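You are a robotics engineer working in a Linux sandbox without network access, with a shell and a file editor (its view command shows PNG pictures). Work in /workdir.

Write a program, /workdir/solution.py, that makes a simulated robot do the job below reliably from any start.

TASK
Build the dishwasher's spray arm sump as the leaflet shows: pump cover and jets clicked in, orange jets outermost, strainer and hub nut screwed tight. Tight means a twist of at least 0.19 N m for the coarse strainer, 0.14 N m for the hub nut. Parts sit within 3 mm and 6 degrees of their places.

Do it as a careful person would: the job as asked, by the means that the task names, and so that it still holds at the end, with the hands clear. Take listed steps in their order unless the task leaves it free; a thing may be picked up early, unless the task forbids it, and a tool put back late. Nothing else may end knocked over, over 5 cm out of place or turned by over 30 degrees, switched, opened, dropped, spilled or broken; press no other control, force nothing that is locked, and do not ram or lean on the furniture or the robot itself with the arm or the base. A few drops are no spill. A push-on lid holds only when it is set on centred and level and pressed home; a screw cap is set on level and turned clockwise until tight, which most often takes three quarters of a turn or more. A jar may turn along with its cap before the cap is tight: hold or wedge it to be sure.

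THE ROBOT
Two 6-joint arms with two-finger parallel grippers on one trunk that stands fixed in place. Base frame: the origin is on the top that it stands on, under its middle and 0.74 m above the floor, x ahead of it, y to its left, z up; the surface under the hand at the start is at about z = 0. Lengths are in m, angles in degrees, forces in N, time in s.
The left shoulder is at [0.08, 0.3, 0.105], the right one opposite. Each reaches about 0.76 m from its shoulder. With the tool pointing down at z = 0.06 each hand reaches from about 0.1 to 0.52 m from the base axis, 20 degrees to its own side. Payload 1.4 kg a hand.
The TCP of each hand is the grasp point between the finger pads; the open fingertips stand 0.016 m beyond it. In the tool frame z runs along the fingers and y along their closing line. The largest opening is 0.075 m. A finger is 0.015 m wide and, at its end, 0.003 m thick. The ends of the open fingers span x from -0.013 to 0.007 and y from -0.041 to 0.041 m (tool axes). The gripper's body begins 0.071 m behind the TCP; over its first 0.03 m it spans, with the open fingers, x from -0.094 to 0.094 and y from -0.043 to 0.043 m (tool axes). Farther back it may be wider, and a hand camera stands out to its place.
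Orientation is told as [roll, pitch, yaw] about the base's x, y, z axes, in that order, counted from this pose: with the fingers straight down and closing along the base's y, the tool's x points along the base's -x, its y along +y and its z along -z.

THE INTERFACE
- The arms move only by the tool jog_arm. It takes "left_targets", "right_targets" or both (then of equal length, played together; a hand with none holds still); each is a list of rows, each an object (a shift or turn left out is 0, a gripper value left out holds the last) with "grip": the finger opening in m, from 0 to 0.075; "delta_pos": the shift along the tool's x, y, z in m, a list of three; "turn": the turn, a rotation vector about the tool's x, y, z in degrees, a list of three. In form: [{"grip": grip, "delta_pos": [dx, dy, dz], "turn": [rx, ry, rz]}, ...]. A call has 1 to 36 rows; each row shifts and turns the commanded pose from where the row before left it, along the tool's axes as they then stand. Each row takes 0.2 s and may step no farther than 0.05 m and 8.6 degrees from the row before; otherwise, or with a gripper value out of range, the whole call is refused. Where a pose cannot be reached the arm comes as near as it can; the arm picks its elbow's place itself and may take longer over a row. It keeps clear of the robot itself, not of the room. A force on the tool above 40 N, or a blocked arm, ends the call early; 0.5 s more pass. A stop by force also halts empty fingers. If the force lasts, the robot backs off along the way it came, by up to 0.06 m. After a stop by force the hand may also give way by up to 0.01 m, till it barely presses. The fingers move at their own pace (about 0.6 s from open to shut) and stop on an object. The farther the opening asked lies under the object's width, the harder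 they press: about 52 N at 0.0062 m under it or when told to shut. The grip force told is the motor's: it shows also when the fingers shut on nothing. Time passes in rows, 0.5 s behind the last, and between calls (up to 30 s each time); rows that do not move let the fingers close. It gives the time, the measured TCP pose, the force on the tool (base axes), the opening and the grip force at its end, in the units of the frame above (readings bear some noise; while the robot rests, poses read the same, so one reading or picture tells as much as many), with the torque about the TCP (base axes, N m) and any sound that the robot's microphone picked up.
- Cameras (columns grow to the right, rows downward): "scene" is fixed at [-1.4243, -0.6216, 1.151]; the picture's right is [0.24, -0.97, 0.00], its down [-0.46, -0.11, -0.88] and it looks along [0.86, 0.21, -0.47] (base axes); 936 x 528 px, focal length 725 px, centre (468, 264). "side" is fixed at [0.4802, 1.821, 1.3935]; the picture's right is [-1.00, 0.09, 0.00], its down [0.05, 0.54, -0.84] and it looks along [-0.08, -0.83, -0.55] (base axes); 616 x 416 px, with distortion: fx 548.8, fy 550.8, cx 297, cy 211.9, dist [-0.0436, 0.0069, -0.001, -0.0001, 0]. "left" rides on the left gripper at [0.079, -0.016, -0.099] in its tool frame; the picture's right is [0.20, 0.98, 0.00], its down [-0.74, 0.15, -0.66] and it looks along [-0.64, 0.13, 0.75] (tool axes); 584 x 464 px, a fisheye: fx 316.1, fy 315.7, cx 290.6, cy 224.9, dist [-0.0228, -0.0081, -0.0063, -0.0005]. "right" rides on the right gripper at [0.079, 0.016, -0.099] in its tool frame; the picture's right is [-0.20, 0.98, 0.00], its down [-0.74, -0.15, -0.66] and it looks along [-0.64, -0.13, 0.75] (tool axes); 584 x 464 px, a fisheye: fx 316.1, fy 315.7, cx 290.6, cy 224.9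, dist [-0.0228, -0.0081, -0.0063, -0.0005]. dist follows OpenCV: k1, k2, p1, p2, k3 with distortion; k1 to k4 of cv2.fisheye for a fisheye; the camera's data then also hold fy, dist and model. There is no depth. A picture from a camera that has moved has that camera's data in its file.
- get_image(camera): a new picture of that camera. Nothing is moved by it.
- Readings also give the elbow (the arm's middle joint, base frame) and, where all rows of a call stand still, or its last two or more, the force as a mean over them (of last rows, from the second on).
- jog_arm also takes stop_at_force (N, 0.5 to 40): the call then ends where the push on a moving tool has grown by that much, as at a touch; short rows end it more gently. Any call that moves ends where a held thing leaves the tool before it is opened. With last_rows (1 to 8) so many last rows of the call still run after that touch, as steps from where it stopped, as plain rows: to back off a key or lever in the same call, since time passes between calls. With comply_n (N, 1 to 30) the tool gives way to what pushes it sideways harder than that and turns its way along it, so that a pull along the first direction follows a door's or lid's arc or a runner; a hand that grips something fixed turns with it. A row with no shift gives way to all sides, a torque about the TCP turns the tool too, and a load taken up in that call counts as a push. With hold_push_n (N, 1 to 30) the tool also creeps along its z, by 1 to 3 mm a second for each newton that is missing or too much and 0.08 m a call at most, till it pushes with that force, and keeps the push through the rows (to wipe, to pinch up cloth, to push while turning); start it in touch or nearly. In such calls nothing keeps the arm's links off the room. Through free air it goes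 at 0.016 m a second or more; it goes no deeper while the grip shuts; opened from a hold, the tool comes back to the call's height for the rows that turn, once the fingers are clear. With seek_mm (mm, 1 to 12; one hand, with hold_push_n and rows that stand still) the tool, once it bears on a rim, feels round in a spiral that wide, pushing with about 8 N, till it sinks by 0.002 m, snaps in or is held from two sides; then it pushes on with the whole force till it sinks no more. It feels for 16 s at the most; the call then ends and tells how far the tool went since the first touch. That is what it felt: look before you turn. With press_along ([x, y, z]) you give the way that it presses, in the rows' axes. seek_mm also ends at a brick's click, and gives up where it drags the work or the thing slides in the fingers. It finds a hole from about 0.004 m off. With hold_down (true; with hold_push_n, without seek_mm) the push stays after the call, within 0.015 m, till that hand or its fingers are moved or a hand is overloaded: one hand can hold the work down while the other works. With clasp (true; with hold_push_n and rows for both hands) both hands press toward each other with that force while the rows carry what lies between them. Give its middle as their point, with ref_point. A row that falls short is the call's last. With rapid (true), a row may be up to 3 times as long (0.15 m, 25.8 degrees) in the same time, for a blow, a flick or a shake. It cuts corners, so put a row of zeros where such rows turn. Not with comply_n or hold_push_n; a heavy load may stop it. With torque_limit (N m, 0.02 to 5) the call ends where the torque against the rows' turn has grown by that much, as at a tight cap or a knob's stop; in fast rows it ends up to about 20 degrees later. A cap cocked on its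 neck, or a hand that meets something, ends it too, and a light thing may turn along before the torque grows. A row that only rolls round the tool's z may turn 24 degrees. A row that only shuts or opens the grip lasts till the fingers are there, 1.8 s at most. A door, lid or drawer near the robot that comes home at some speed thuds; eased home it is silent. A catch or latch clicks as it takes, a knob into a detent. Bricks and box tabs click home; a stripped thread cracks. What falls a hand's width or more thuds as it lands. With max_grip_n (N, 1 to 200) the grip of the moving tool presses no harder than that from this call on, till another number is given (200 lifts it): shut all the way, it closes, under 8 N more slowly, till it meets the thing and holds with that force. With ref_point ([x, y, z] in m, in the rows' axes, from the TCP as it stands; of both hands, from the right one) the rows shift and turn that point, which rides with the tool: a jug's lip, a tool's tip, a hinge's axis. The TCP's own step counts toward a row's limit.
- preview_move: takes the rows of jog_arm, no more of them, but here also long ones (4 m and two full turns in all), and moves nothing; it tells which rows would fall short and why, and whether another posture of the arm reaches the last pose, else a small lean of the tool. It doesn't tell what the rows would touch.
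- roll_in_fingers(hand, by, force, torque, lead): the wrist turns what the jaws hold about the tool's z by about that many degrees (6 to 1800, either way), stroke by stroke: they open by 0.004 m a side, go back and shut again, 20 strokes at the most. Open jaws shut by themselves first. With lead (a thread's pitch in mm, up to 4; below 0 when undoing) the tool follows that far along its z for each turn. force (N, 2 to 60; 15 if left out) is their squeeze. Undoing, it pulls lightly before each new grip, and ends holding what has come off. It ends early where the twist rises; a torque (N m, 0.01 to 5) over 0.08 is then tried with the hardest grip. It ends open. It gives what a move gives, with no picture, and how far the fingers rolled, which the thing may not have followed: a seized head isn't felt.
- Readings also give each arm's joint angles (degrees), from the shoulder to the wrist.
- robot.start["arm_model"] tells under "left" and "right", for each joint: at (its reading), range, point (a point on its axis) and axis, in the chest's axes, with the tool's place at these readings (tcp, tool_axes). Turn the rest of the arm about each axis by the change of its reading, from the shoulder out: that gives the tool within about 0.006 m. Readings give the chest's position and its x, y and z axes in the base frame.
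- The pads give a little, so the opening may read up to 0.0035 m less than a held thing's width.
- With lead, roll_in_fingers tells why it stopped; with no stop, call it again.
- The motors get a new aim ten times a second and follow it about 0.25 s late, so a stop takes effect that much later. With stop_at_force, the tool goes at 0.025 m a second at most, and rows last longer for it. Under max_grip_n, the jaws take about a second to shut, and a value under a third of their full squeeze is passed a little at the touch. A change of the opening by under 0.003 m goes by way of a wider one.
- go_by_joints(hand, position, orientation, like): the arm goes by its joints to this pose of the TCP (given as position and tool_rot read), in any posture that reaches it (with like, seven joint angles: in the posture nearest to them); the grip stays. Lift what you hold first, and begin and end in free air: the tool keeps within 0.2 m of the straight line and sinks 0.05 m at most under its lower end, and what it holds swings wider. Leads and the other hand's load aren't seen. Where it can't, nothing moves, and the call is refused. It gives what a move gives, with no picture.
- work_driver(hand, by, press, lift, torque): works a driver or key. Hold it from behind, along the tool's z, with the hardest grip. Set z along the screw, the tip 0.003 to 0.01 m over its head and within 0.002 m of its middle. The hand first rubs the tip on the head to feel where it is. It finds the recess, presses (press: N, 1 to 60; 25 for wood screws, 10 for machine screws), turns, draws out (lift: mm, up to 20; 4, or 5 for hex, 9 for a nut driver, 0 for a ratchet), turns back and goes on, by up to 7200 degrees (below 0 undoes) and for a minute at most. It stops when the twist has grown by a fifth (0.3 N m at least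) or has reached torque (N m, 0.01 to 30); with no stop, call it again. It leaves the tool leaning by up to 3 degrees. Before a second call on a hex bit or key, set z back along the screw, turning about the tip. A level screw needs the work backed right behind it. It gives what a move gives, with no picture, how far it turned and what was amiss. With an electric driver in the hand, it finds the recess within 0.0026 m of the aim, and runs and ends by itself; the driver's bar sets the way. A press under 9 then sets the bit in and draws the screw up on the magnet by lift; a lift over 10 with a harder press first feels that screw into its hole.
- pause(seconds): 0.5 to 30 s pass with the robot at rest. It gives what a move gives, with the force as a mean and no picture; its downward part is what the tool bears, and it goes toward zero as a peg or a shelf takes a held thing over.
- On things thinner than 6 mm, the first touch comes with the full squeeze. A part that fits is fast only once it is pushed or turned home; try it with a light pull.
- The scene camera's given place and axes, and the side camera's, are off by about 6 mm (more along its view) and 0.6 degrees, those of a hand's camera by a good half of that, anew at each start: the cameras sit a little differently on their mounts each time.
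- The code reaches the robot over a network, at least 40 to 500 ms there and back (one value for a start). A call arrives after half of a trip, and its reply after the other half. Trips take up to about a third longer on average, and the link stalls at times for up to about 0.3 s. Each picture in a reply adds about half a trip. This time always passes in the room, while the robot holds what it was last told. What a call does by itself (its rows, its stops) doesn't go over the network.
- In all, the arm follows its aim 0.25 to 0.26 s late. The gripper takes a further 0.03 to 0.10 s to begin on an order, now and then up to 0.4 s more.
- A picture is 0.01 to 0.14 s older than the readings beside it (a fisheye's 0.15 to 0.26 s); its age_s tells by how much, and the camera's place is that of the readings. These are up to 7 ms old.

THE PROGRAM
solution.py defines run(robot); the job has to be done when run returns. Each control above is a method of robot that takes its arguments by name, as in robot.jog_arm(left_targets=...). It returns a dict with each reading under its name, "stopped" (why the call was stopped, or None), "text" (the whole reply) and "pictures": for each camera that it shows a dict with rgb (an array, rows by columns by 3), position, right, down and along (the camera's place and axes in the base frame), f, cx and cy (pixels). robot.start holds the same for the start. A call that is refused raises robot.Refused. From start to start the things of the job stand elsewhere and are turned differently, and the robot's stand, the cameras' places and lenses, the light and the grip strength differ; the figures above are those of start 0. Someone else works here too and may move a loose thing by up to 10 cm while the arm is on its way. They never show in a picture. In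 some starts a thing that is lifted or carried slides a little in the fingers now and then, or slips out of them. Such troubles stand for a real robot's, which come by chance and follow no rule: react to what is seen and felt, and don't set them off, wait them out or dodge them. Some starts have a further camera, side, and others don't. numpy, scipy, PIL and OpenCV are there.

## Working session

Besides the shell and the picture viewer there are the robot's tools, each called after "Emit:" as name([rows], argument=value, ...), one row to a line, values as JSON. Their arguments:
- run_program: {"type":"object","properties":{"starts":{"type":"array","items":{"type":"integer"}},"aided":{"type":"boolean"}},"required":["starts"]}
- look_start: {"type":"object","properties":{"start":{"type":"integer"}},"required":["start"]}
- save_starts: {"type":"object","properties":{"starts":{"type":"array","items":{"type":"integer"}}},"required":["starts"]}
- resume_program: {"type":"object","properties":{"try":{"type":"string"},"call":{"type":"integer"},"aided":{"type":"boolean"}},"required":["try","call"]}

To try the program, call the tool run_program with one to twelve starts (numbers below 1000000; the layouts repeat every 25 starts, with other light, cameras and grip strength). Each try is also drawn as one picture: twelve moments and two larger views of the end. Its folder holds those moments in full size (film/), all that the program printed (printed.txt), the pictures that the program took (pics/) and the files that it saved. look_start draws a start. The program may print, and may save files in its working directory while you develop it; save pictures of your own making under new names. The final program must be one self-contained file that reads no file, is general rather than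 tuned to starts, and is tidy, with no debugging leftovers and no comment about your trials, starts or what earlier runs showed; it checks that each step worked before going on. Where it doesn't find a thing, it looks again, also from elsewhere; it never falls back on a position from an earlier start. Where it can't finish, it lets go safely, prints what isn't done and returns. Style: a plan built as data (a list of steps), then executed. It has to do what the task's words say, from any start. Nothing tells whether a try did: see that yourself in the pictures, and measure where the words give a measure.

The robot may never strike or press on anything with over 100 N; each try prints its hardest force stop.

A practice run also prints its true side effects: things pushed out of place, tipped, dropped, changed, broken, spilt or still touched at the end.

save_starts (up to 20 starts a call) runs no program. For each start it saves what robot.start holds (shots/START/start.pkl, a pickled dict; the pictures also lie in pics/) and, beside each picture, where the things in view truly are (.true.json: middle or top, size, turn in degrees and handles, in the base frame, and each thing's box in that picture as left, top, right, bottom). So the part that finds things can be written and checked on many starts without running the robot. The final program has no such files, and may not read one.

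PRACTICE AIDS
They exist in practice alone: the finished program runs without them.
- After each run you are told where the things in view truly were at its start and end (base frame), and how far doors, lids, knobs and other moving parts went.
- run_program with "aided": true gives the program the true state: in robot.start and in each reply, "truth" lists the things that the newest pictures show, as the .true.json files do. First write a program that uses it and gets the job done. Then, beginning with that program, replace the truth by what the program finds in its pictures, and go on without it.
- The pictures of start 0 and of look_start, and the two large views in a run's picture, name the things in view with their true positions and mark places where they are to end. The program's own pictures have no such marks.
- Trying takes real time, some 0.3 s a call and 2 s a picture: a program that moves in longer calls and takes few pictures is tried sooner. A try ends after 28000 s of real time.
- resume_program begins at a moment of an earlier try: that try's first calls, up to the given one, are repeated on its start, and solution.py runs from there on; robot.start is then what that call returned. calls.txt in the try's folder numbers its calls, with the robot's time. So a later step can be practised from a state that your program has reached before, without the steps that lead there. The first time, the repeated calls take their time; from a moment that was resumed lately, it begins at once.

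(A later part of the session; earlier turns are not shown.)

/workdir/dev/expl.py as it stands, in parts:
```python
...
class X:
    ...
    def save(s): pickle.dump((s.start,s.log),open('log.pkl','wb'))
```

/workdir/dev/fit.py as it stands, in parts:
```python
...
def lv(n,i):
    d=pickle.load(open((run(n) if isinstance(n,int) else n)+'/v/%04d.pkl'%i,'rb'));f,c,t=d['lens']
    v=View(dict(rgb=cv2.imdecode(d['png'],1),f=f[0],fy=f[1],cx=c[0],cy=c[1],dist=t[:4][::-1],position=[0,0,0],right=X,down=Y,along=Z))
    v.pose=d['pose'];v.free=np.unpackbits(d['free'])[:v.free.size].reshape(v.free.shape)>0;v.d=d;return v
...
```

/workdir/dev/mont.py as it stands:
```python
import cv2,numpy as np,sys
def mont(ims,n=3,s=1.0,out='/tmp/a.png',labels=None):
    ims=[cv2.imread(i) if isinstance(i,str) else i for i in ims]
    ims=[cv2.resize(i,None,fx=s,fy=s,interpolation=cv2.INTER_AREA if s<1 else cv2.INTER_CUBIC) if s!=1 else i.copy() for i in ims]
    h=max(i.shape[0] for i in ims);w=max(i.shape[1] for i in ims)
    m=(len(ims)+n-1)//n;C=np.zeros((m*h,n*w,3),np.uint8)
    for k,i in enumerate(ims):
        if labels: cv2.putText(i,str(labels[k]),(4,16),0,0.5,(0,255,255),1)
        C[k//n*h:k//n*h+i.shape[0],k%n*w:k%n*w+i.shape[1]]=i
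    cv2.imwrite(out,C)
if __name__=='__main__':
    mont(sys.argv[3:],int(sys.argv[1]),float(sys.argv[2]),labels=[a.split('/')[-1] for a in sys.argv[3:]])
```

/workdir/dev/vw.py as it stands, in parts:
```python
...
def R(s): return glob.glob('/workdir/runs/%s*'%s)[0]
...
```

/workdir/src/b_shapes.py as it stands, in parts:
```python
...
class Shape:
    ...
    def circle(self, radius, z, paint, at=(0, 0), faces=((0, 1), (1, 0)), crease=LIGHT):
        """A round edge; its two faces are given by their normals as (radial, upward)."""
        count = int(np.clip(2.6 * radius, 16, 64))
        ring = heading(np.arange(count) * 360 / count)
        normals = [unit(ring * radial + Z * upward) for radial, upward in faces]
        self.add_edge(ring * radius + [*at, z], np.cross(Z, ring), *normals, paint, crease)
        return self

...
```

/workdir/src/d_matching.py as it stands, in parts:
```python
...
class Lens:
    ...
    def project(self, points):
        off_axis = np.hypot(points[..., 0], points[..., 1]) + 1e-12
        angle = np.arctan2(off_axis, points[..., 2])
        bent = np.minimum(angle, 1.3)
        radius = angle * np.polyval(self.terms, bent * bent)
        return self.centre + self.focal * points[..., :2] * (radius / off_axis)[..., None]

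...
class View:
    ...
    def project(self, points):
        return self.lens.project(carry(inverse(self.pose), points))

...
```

View /tmp/a.png

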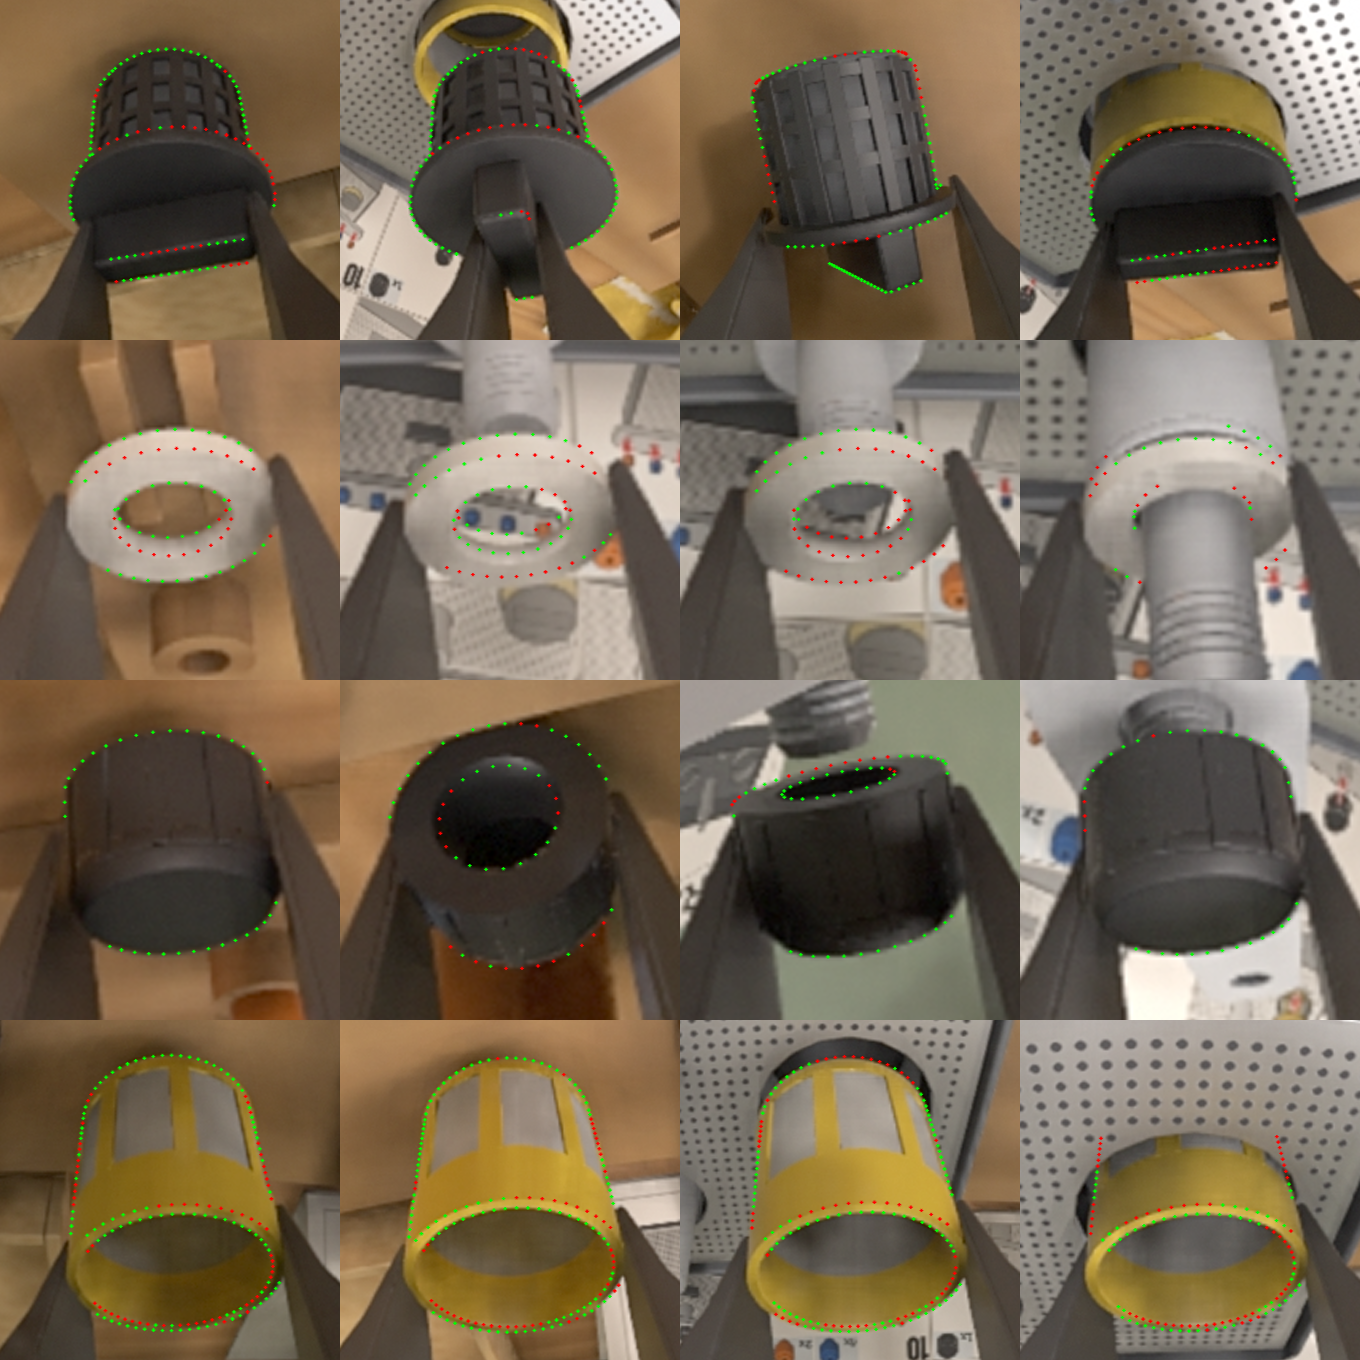

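```bash
cd /workdir; for s in 76 88; do grep -E "^grasp coarse|blocked|  lay " runs/015_start$s/dev.txt | grep -v TROUBLE | sed 's/hardest press of base, trunk or arm so far//' | cut -c1-260 | head -8; done; ls runs/015_start76 runs/015_start76/film; python - <<'E'
from PIL import Image
im=Image.open('/workdir/runs/015_start76/film.png');print(im.size)
E
```

```text
  lay 165.68 True [312.5 60.0 51.8] axis [20.8 0.0 97.8]
grasp coarse strainer width 55.40 tool z [58.2 16.6 -79.6] joints [-49.3 59.0 31.1 72.2 33.3 -31.4]
    c211 r t326 [466.0 -616.7 185.7] w70.2 g0 F [2.8 -2.5 2.3] T[0.06 0.04 0.01] lag [-0.7 8.5 -0.3 -0.8 0.1 0.2]  the right forearm leant on something, up to 40 N | stops so far: 1 | stopped in row 29 (right hand): the arm was blocked (forearm on something ou
  lay 163.14 True [312.5 60.0 51.8] axis [20.8 0.0 97.8]
grasp coarse strainer width 55.40 tool z [58.5 16.4 -79.5] joints [-49.3 58.9 31.5 71.7 33.4 -31.0]
    c230 r t350 [178.7 -631.1 249.2] w70.2 g0 F [-1.0 0.7 1.8] T[0.12 0.03 0.03] lag [38.4 39.5 -29.4 -20.8 6.3 36.0]  the right forearm leant on something, up to 37 N | stops so far: 2 | stopped in row 9 (right hand): the arm was blocked; the commanded pose i
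  lay 163.06 True [312.5 60.0 51.8] axis [20.8 0.0 97.8]
grasp coarse strainer width 55.40 tool z [58.8 16.1 -79.2] joints [-49.3 58.6 32.3 70.8 33.4 -31.4]
grasp coarse strainer width 55.40 tool z [54.1 32.3 -77.6] joints [-54.5 61.0 29.6 85.6 38.9 -25.8]
    c192 r t307 [436.4 -591.8 182.9] w70.4 g0 F [1.4 -1.1 1.3] T[0.06 -0.04 0.00] lag [-5.3 12.5 -7.3 5.4 3.0 -1.4]  the right forearm leant on something, up to 32 N | stops so far: 1 | stopped in row 24 (right hand): the arm was blocked (forearm on something 
grasp coarse strainer width 55.40 tool z [52.6 32.5 -78.6] joints [-54.3 62.4 26.7 87.7 38.1 -25.8]
    c211 r t334 [180.4 -619.8 253.2] w70.4 g0 F [-1.1 -5.6 5.0] T[0.11 0.01 0.08] lag [31.6 42.9 -33.8 -9.8 9.2 36.9]  the right forearm leant on something, up to 48 N | : 46 N | stops so far: 2 | stopped in row 10 (right hand): the arm was blocked (forearm on
  lay 176.63 True [422.5 -427.5 44.3] axis [49.7 86.1 10.5]
grasp coarse strainer width 55.40 tool z [10.2 -21.1 -97.2] joints [-41.4 47.9 42.3 77.3 -5.2 -47.4]
grasp coarse strainer width 55.40 tool z [-9.1 -31.3 -94.5] joints [-3.0 31.6 71.7 81.2 -18.5 62.3]
grasp coarse strainer width 55.40 tool z [-8.9 -32.8 -94.0] joints [-2.9 31.9 71.6 80.9 -19.4 61.1]
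runs/015_start76:
calls.txt
dev.txt
film
film.png
pics
printed.txt
solution.py
v

runs/015_start76/film:
00_0s.png
01_25s.png
02_57s.png
03_93s.png
04_111s.png
05_140s.png
06_167s.png
07_207s.png
08_243s.png
09_302s.png
10_354s.png
11_427s.png
(1280, 1000)
```

```bash
cd /workdir; dev/lg 015_start88 "screw coarse strainer 2" "screw coarse strainer 4" | grep -v "TW cmd" | grep -vE "^ look [0-9]+ [0-9.]+ [0-9]+ moved \[[^]]*\] \[[^]]*\] $" | sed 's/ by \[[^]]*\] \[[^]]*\]//;s/moved \[[^]]*\] \[[^]]*\]//' | cut -c1-170 | head -40
```

```text
===== screw coarse strainer 2
 lay 176.63 True [422.5 -427.5 44.3] axis [49.7 86.1 10.5]
grasp coarse strainer width 55.40 tool z [10.2 -21.1 -97.2] joints [-41.4 47.9 42.3 77.3 -5.2 -47.4]
 sight coarse strainer 0.90 108 at [439.7 -603.8 25.4] TRUE [441 -604 26] tilt 83 yaw -148 err [0.3 0.9 -0.3]
 sight coarse strainer 0.84 95 at [439.8 -603.6 26.6] TRUE [441 -604 26] tilt 83 yaw -148 err [-1.3 0.2 -0.6]
 sight coarse strainer 0.78 88 at [440 -603.5 26.9] TRUE [441 -604 26] tilt 83 yaw -148 err [-1.2 0.4 0.6]
 c241 r t368 [439.2 -614.3 38.7] w54.3 g38 F [-5.2 5.2 -0.7] {'max_grip_n': 40} 
 hold 0.82 71 0.84 73 centre [1 0.1 10.1] turn [0 -0 0.6]
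 look 243 0 0  TRUE [439 -602 42] tilt 83 yaw -152 err [-1.2 -0.3 0.9]
 hold 0.81 70 0.84 72 centre [0.9 0.1 10.2] turn [0 -0 0.6]
 look 245 0.69 164  TRUE [422 -433 71] tilt 83 yaw -9 err [-2.4 0.9 -1]
 hold 0.81 70 0.84 73 centre [1 0.1 10.2] turn [-0 -0 0.6]
 look 247 0.73 147  TRUE [425 -430 54] tilt 83 yaw -8 err [-2.3 1.1 -1]
 c251 r t384 [426.9 -417 54.6] w69.3 g0 F [4 -1.7 1.1] {'max_grip_n': 200} 
 find coarse strainer [82.5 199.7 414.7 -422.2 43.3 83.6]
 TRUE [418 -423 44] tilt 83 yaw -19 err [-3.3 0.8 -0.7]
grasp coarse strainer width 55.40 tool z [-9.1 -31.3 -94.5] joints [-3 31.6 71.7 81.2 -18.5 62.3]
 sight coarse strainer 0.82 102 at [414.3 -422.6 43.5] TRUE [418 -423 44] tilt 83 yaw -19 err [-3.3 0.8 -0.7]
 sight coarse strainer 0.76 93 at [414.4 -422.6 43.7] TRUE [418 -423 44] tilt 83 yaw -19 err [-3.7 0.4 -0.5]
 sight coarse strainer 0.75 93 at [414.3 -422.7 44] TRUE [418 -423 45] tilt 83 yaw -18 err [-3.6 0.4 -1.3]
TROUBLE the fingers do not get round the coarse strainer
===== screw coarse strainer 3
grasp coarse strainer width 55.40 tool z [-8.9 -32.8 -94] joints [-2.9 31.9 71.6 80.9 -19.4 61.1]
 sight coarse strainer 0.81 100 at [414.6 -423.2 43.1] TRUE [418 -423 45] tilt 83 yaw -18 err [-2.7 -0.6 -2.2]
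 sight coarse strainer 0.74 91 at [414.4 -423.2 44.3] TRUE [418 -423 45] tilt 83 yaw -18 err [-3.4 -0.2 -1.9]
 sight coarse strainer 0.76 93 at [414.4 -423 43.7] TRUE [418 -423 45] tilt 83 yaw -18 err [-3.6 -0.2 -0.7]
TROUBLE the fingers do not get round the coarse strainer
===== screw coarse strainer 4
```

```bash
cd /workdir; grep -B3 -A1 -E "^    c(211|230) " runs/015_start76/dev.txt | cut -c1-150; python - <<'E'
from PIL import Image
a=[Image.open('/workdir/runs/015_start76/film/'+f) for f in('10_354s.png','09_302s.png')]+[Image.open('/workdir/start0/pics/000_side.png'),Image.open('/workdir/start0/pics/000_scene.png')]
print([x.size for x in a])
im=Image.new('RGB',(1400,900))
for i,x in enumerate(a):
    x=x.resize((700,int(700*x.size[1]/x.size[0])));im.paste(x,(700*(i%2),450*(i//2)))
im.save('/tmp/a.png')
E
```

```text
  option 55.40 12 0 34.28 -inf
  lay 165.68 True [312.5 60.0 51.8] axis [20.8 0.0 97.8]
grasp coarse strainer width 55.40 tool z [58.2 16.6 -79.6] joints [-49.3 59.0 31.1 72.2 33.3 -31.4]
    c211 r t326 [466.0 -616.7 185.7] w70.2 g0 F [2.8 -2.5 2.3] T[0.06 0.04 0.01] lag [-0.7 8.5 -0.3 -0.8 0.1 0.2]  the right forearm leant on somethin
TROUBLE the arm was stopped: stopped in row 29 (right hand): the arm was blocked (forearm on something outside); the commanded pose is now the measure
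--
  option 55.40 12 0 32.25 -inf
  lay 163.14 True [312.5 60.0 51.8] axis [20.8 0.0 97.8]
grasp coarse strainer width 55.40 tool z [58.5 16.4 -79.5] joints [-49.3 58.9 31.5 71.7 33.4 -31.0]
    c230 r t350 [178.7 -631.1 249.2] w70.2 g0 F [-1.0 0.7 1.8] T[0.12 0.03 0.03] lag [38.4 39.5 -29.4 -20.8 6.3 36.0]  the right forearm leant on some
TROUBLE the arm was stopped: stopped in row 9 (right hand): the arm was blocked; the commanded pose is now the measured one
[(640, 400), (640, 400), (616, 416), (936, 528)]
```

View /tmp/a.png

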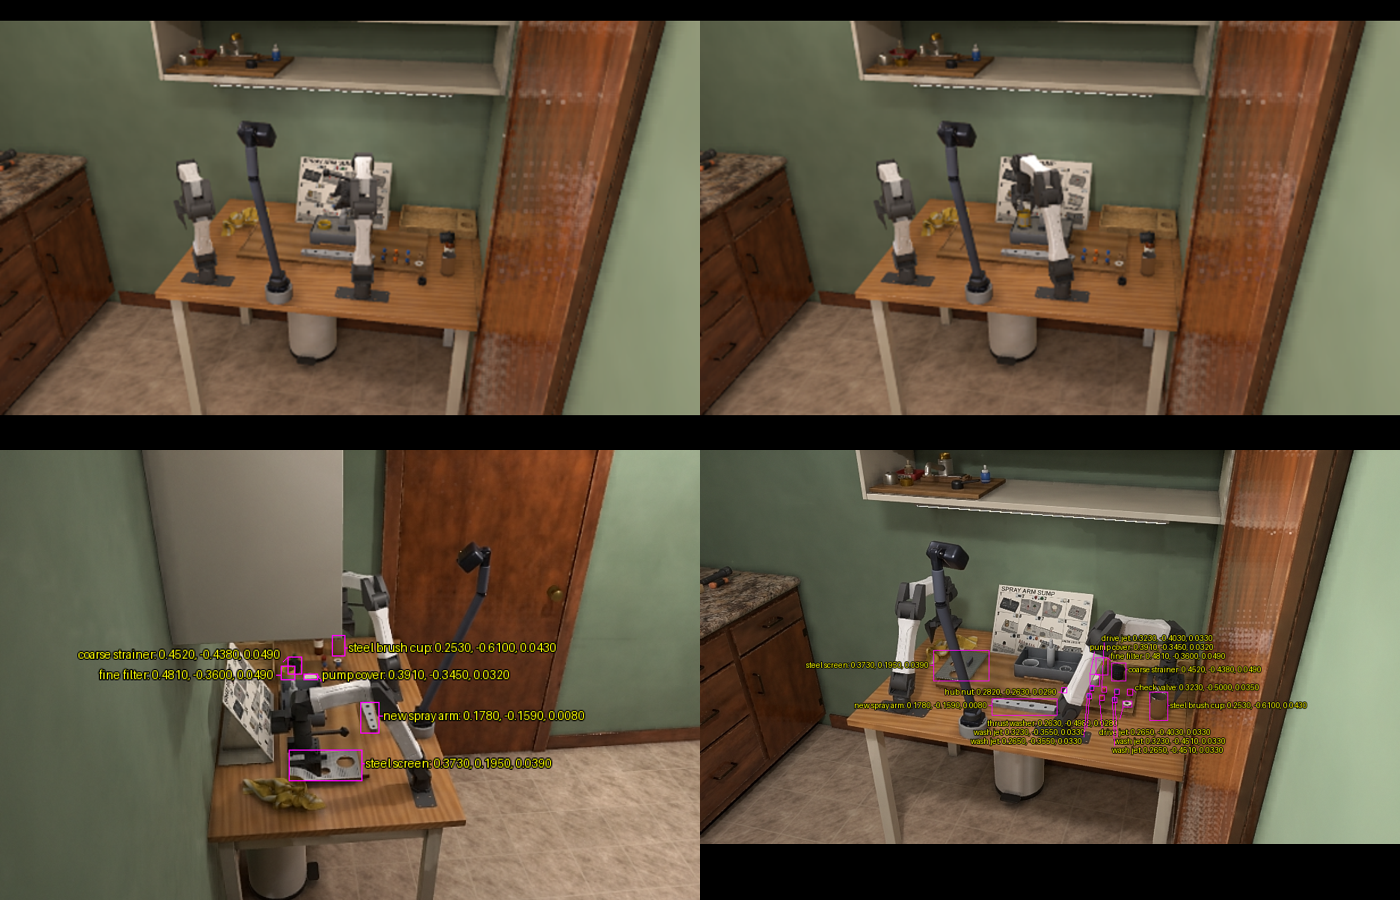

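```bash
cd /workdir; cat > /tmp/q.py <<'E'
from vw import *
import os
r=R('015_start76');ns=sorted(int(f[:4]) for f in os.listdir(r+'/v'))[5:9]
ims=[]
for n in ns:
    v=lv(r,n);im=np.ascontiguousarray(cv2.resize(v.rgb[...,::-1],None,fx=1.15,fy=1.15))
    for y,c in((-.70,(0,255,0)),(-.74,(0,255,255)),(-.78,(0,0,255))):
        for x in np.arange(-.1,.8,.01):
            p=v.project(np.array([x,y,0.]))*1.15
            cv2.circle(im,(int(p[0]),int(p[1])),1,c,-1)
    ims.append(im)
mont(ims,2)
E
dev/py /tmp/q.py
```

```text
(no output)
```

View /tmp/a.png

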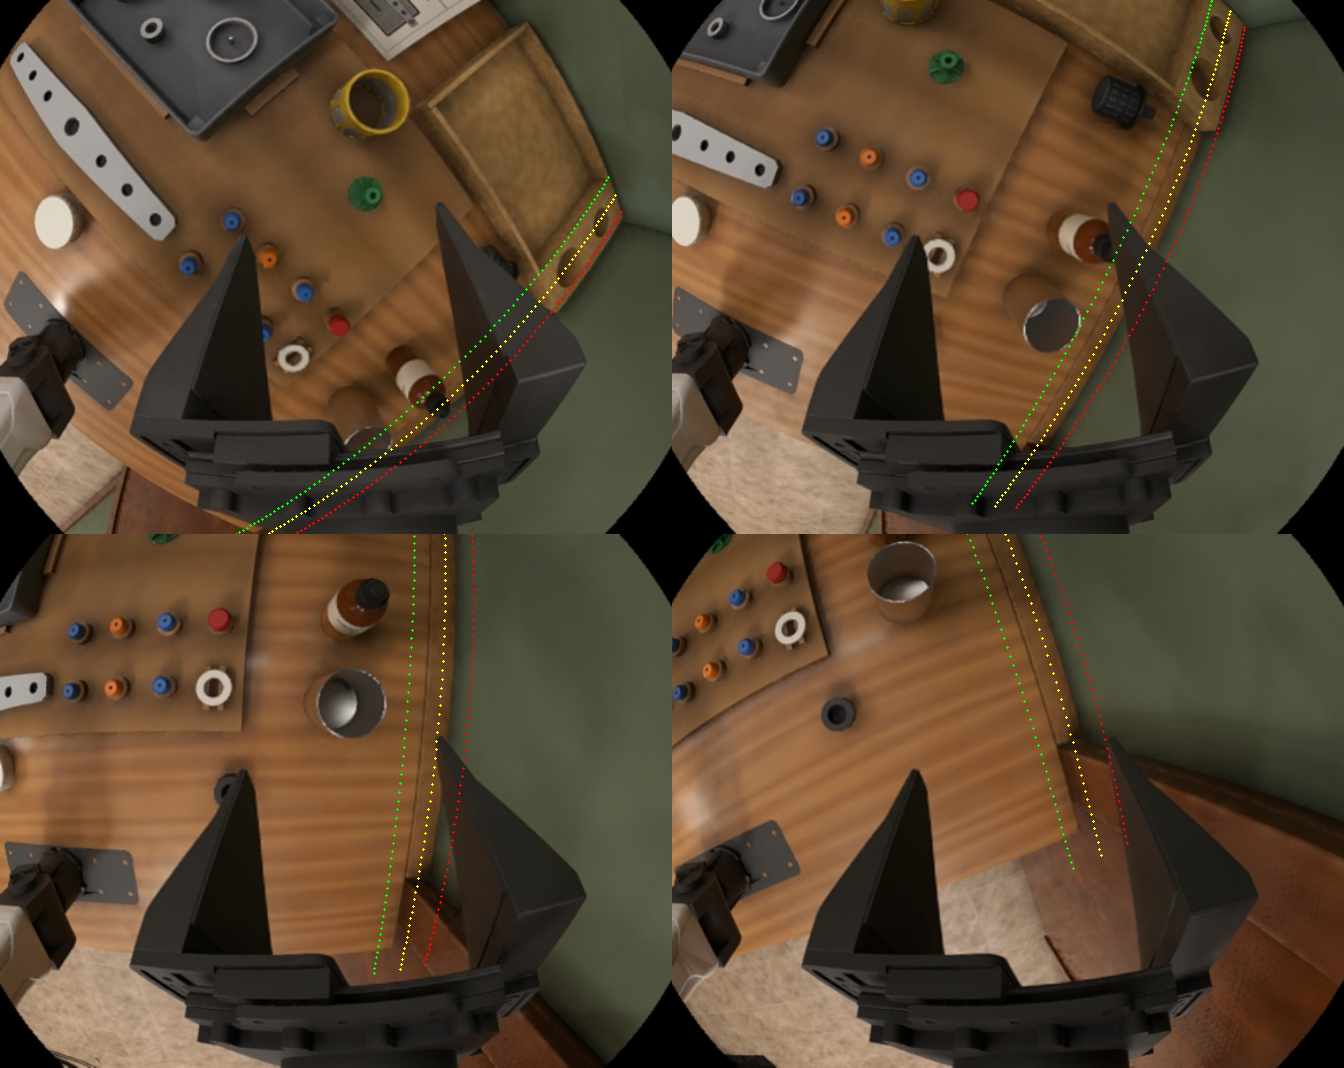

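```bash
cd /workdir; M=1 dev/lg 015_start88 "screw coarse strainer 3" "TROUBLE" | tail -13 | cut -c1-130; M=1 dev/lg 015_start88 "screw coarse strainer 4" "TW stroke" | grep -vE "^ (miss|c[0-9]+ |spot|tilt|confirm|look [0-9]+ [0-9.]+ [0-9]+ moved \[[^]]*\] \[[^]]*\] $)" | sed 's/ by \[[^]]*\] \[[^]]*\]//;s/moved \[[^]]*\] \[[^]]*\]//' | cut -c1-150; echo; M=1 dev/lg 015_start97 "AFTER -405" "TROUBLE" | tail -5 | cut -c1-250
```

```text
 look 295 0.75 86 moved [0.1 0.9 0.4] [0 -0 0.1] 
 sight coarse strainer 0.76 93 by [0 0.2 -0.6] [0.3 0.3 0.2] at [414.4 -423 43.7] TRUE [418 -423 45] tilt 83 yaw -18 err [-3.6 -0.
 miss [-1.7 -5.5 -8.3 0.4 0.7 0.2]
 c296 r t459 [424.5 -404.2 61.3] w69.2 g0 F [7.5 3.7 7.3] 
 miss [-4 -5.2 -5.9 -0.5 1.6 -0.6]
 c297 r t461 [425.1 -404.2 59.3] w69.2 g0 F [6.2 5.1 8.8] 
 miss [-4.9 -5.4 -3.9 -1.3 2.6 -0.9]
 c298 r t463 [425.5 -404.7 58.9] w69.2 g0 F [5.1 6.6 11.3] 
 miss [-5.5 -5 -3.4 -1.4 3.3 -1.2]
 c299 r t465 [426.3 -404.5 58.4] w69.1 g0 F [6.6 5.8 12] 
 miss [-6.4 -5.2 -2.9 -1.5 3.7 -1.4]
 c300 r t467 [426.5 -404.5 58.2] w69.1 g0 F [6.5 5.6 13.2] 
TROUBLE the fingers do not get round the coarse strainer
===== screw coarse strainer 4
 option 55.40 68 4 55.99 41.05
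 option 55.40 85 4 43.99 41.05
grasp coarse strainer width 55.40 tool z [-9.7 -32.9 -93.9] joints [-2.9 32.4 71 81.5 -19.5 60.9]
 sight coarse strainer 0.81 101 at [414.7 -423 43] TRUE [418 -423 45] tilt 83 yaw -18 err [-2.6 -0.7 -2.2]
 sight coarse strainer 0.72 87 at [414.4 -423 44.2] TRUE [418 -423 45] tilt 83 yaw -18 err [-3.3 -0 -2]
 sight coarse strainer 0.74 91 at [414.4 -422.7 44] TRUE [418 -423 45] tilt 83 yaw -18 err [-3.6 0 -0.8]
 hold 0.70 69 0.70 70 centre [2.3 -0 10.2] turn [0.3 0.2 -0.2]
 look 334 0.80 46  TRUE [419 -422 54] tilt 83 yaw -18 err [-4.8 -0.4 -1.8]
seat 50.73 joints [23.8 -4.9 126 -4.5 20.4 9.6]
 hold 0.66 65 0.69 68 centre [2.3 0.1 10.1] turn [0.2 -0.1 -0.3]
 look 336 0.61 126  TRUE [421 -88 148] tilt 2 yaw 16 err [-6.6 1.2 -0.6]
 sight fine filter 0.83 110 at [412.4 -84.5 57] TRUE [420 -86 57] tilt 0 yaw -73 err [-6.8 1 -0.6]
 seat off [2.2 -1.9 69.5] [0.6 -0.3 -0.2]
 hold 0.63 62 0.66 65 centre [2.2 0 10.2] turn [0.2 -0.1 -0.2]
 look 339 0.61 122  TRUE [419 -85 125] tilt 2 yaw 17 err [-7.3 1.1 -0.3]
 sight fine filter 0.81 89 at [411.8 -84.8 57.1] TRUE [420 -86 57] tilt 0 yaw -73 err [-7.6 1.5 0]
 seat off [-0.1 1.1 46.7] [0.3 -0.2 0.2]
 probe got 33.65
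 down 5.34
 hold 0.78 34 0.80 35 centre [2 0.1 10.3] turn [0.3 0.1 -0.3]
 look 345 0.65 44  TRUE [421 -86 84] tilt 1 yaw 15 err [-7.5 1.5 -1.2]
 sight fine filter 0 0 at [411.8 -84.8 57.1] TRUE [421 -87 57] tilt 0 yaw -73 err [-9.2 2.2 0.1]
 seat off [1.7 0.5 4.8] [0.1 -0.3 -0.6]
 TW stroke -75.00 Tz -0.12 left 29.02 z 52.00

 c362 r t501 [410.5 -105.3 111.7] w55.4 g0 F [4.9 0.9 0.7] 
 miss [-0.9 -0.4 -1 -0.1 -0 0.5]
 c363 r t502 [409.6 -105.3 111.9] w40.8 g36 F [5.5 2.2 1.3] {'max_grip_n': 40} 
 c364 r t505 [392.2 -99.8 111.2] w15.9 g6 F [-4 -0.7 -0.1] {'torque_limit': 0.1} stopped in row 10 (right hand): the held thing left the tool; the commanded pose is now the measured one
TROUBLE the coarse strainer has left the fingers
```

```bash
cd /workdir && wc -l src/*.py && cat solution.py && cat dev/t5.py && cat dev/py
```

```text
   103 src/a_geometry.py
   167 src/b_shapes.py
    60 src/c_gripper.py
   224 src/d_matching.py
    33 src/devlog.py
    71 src/e_chain.py
   275 src/f_arm.py
   121 src/g_parts.py
    39 src/h_room.py
   149 src/i_kinds.py
    99 src/j_finding.py
   175 src/k_bench.py
   186 src/l_hand.py
   107 src/m_choosing.py
   315 src/n_job.py
  2124 total
import sys;sys.path.insert(0,'/workdir/dev')
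from t5 import run
"""full program from src, with logging"""
import sys;sys.path.insert(0,'/workdir/src')
import n_job
from n_job import *
import os,re,traceback,time
def twist_test(self,pivot,degrees,torque):
    arm=self.arm;path=self.orbit(pivot,degrees,4,0.003)
    arm.follow(path,free=False,torque_limit=0.1);self.check_grip()
    say('  TW stroke',degrees,'Tz',float(arm.torque[2]),'left',gap(arm.pose,path[-1])[1],'z',(arm.pose@self.bench.hold)[2,3]*1000)
    top=0
    if arm.reply['stopped']:
        for pose in self.orbit(pivot,-min(30,gap(arm.pose,path[-1])[1]+6),1.2,0.002):
            top=max(top,arm.torque[2])
            if arm.torque[2]>1.1 or 'crack' in arm.reply['text']: return True
            self.go([pose],free=False)
            say('   TW cmd',bearing(pose[:3,1]),'got',bearing(arm.pose[:3,1]),'Tz',float(arm.torque[2]),'w',arm.opening*1000)
    return top>torque+.05
def run(robot):
    n=int(re.findall(r'start(\d+)',os.getcwd())[-1])
    if n in(75,97): Hand.twist=twist_test
    try: n_job.run(robot)
    except Exception: say(traceback.format_exc());print(traceback.format_exc()[-500:])
    say('CPU',time.process_time())
#!/bin/bash
cd /workdir/dev; PYTHONPATH=$PYTHONPATH:/workdir/dev:/workdir/src exec python "$@"
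```

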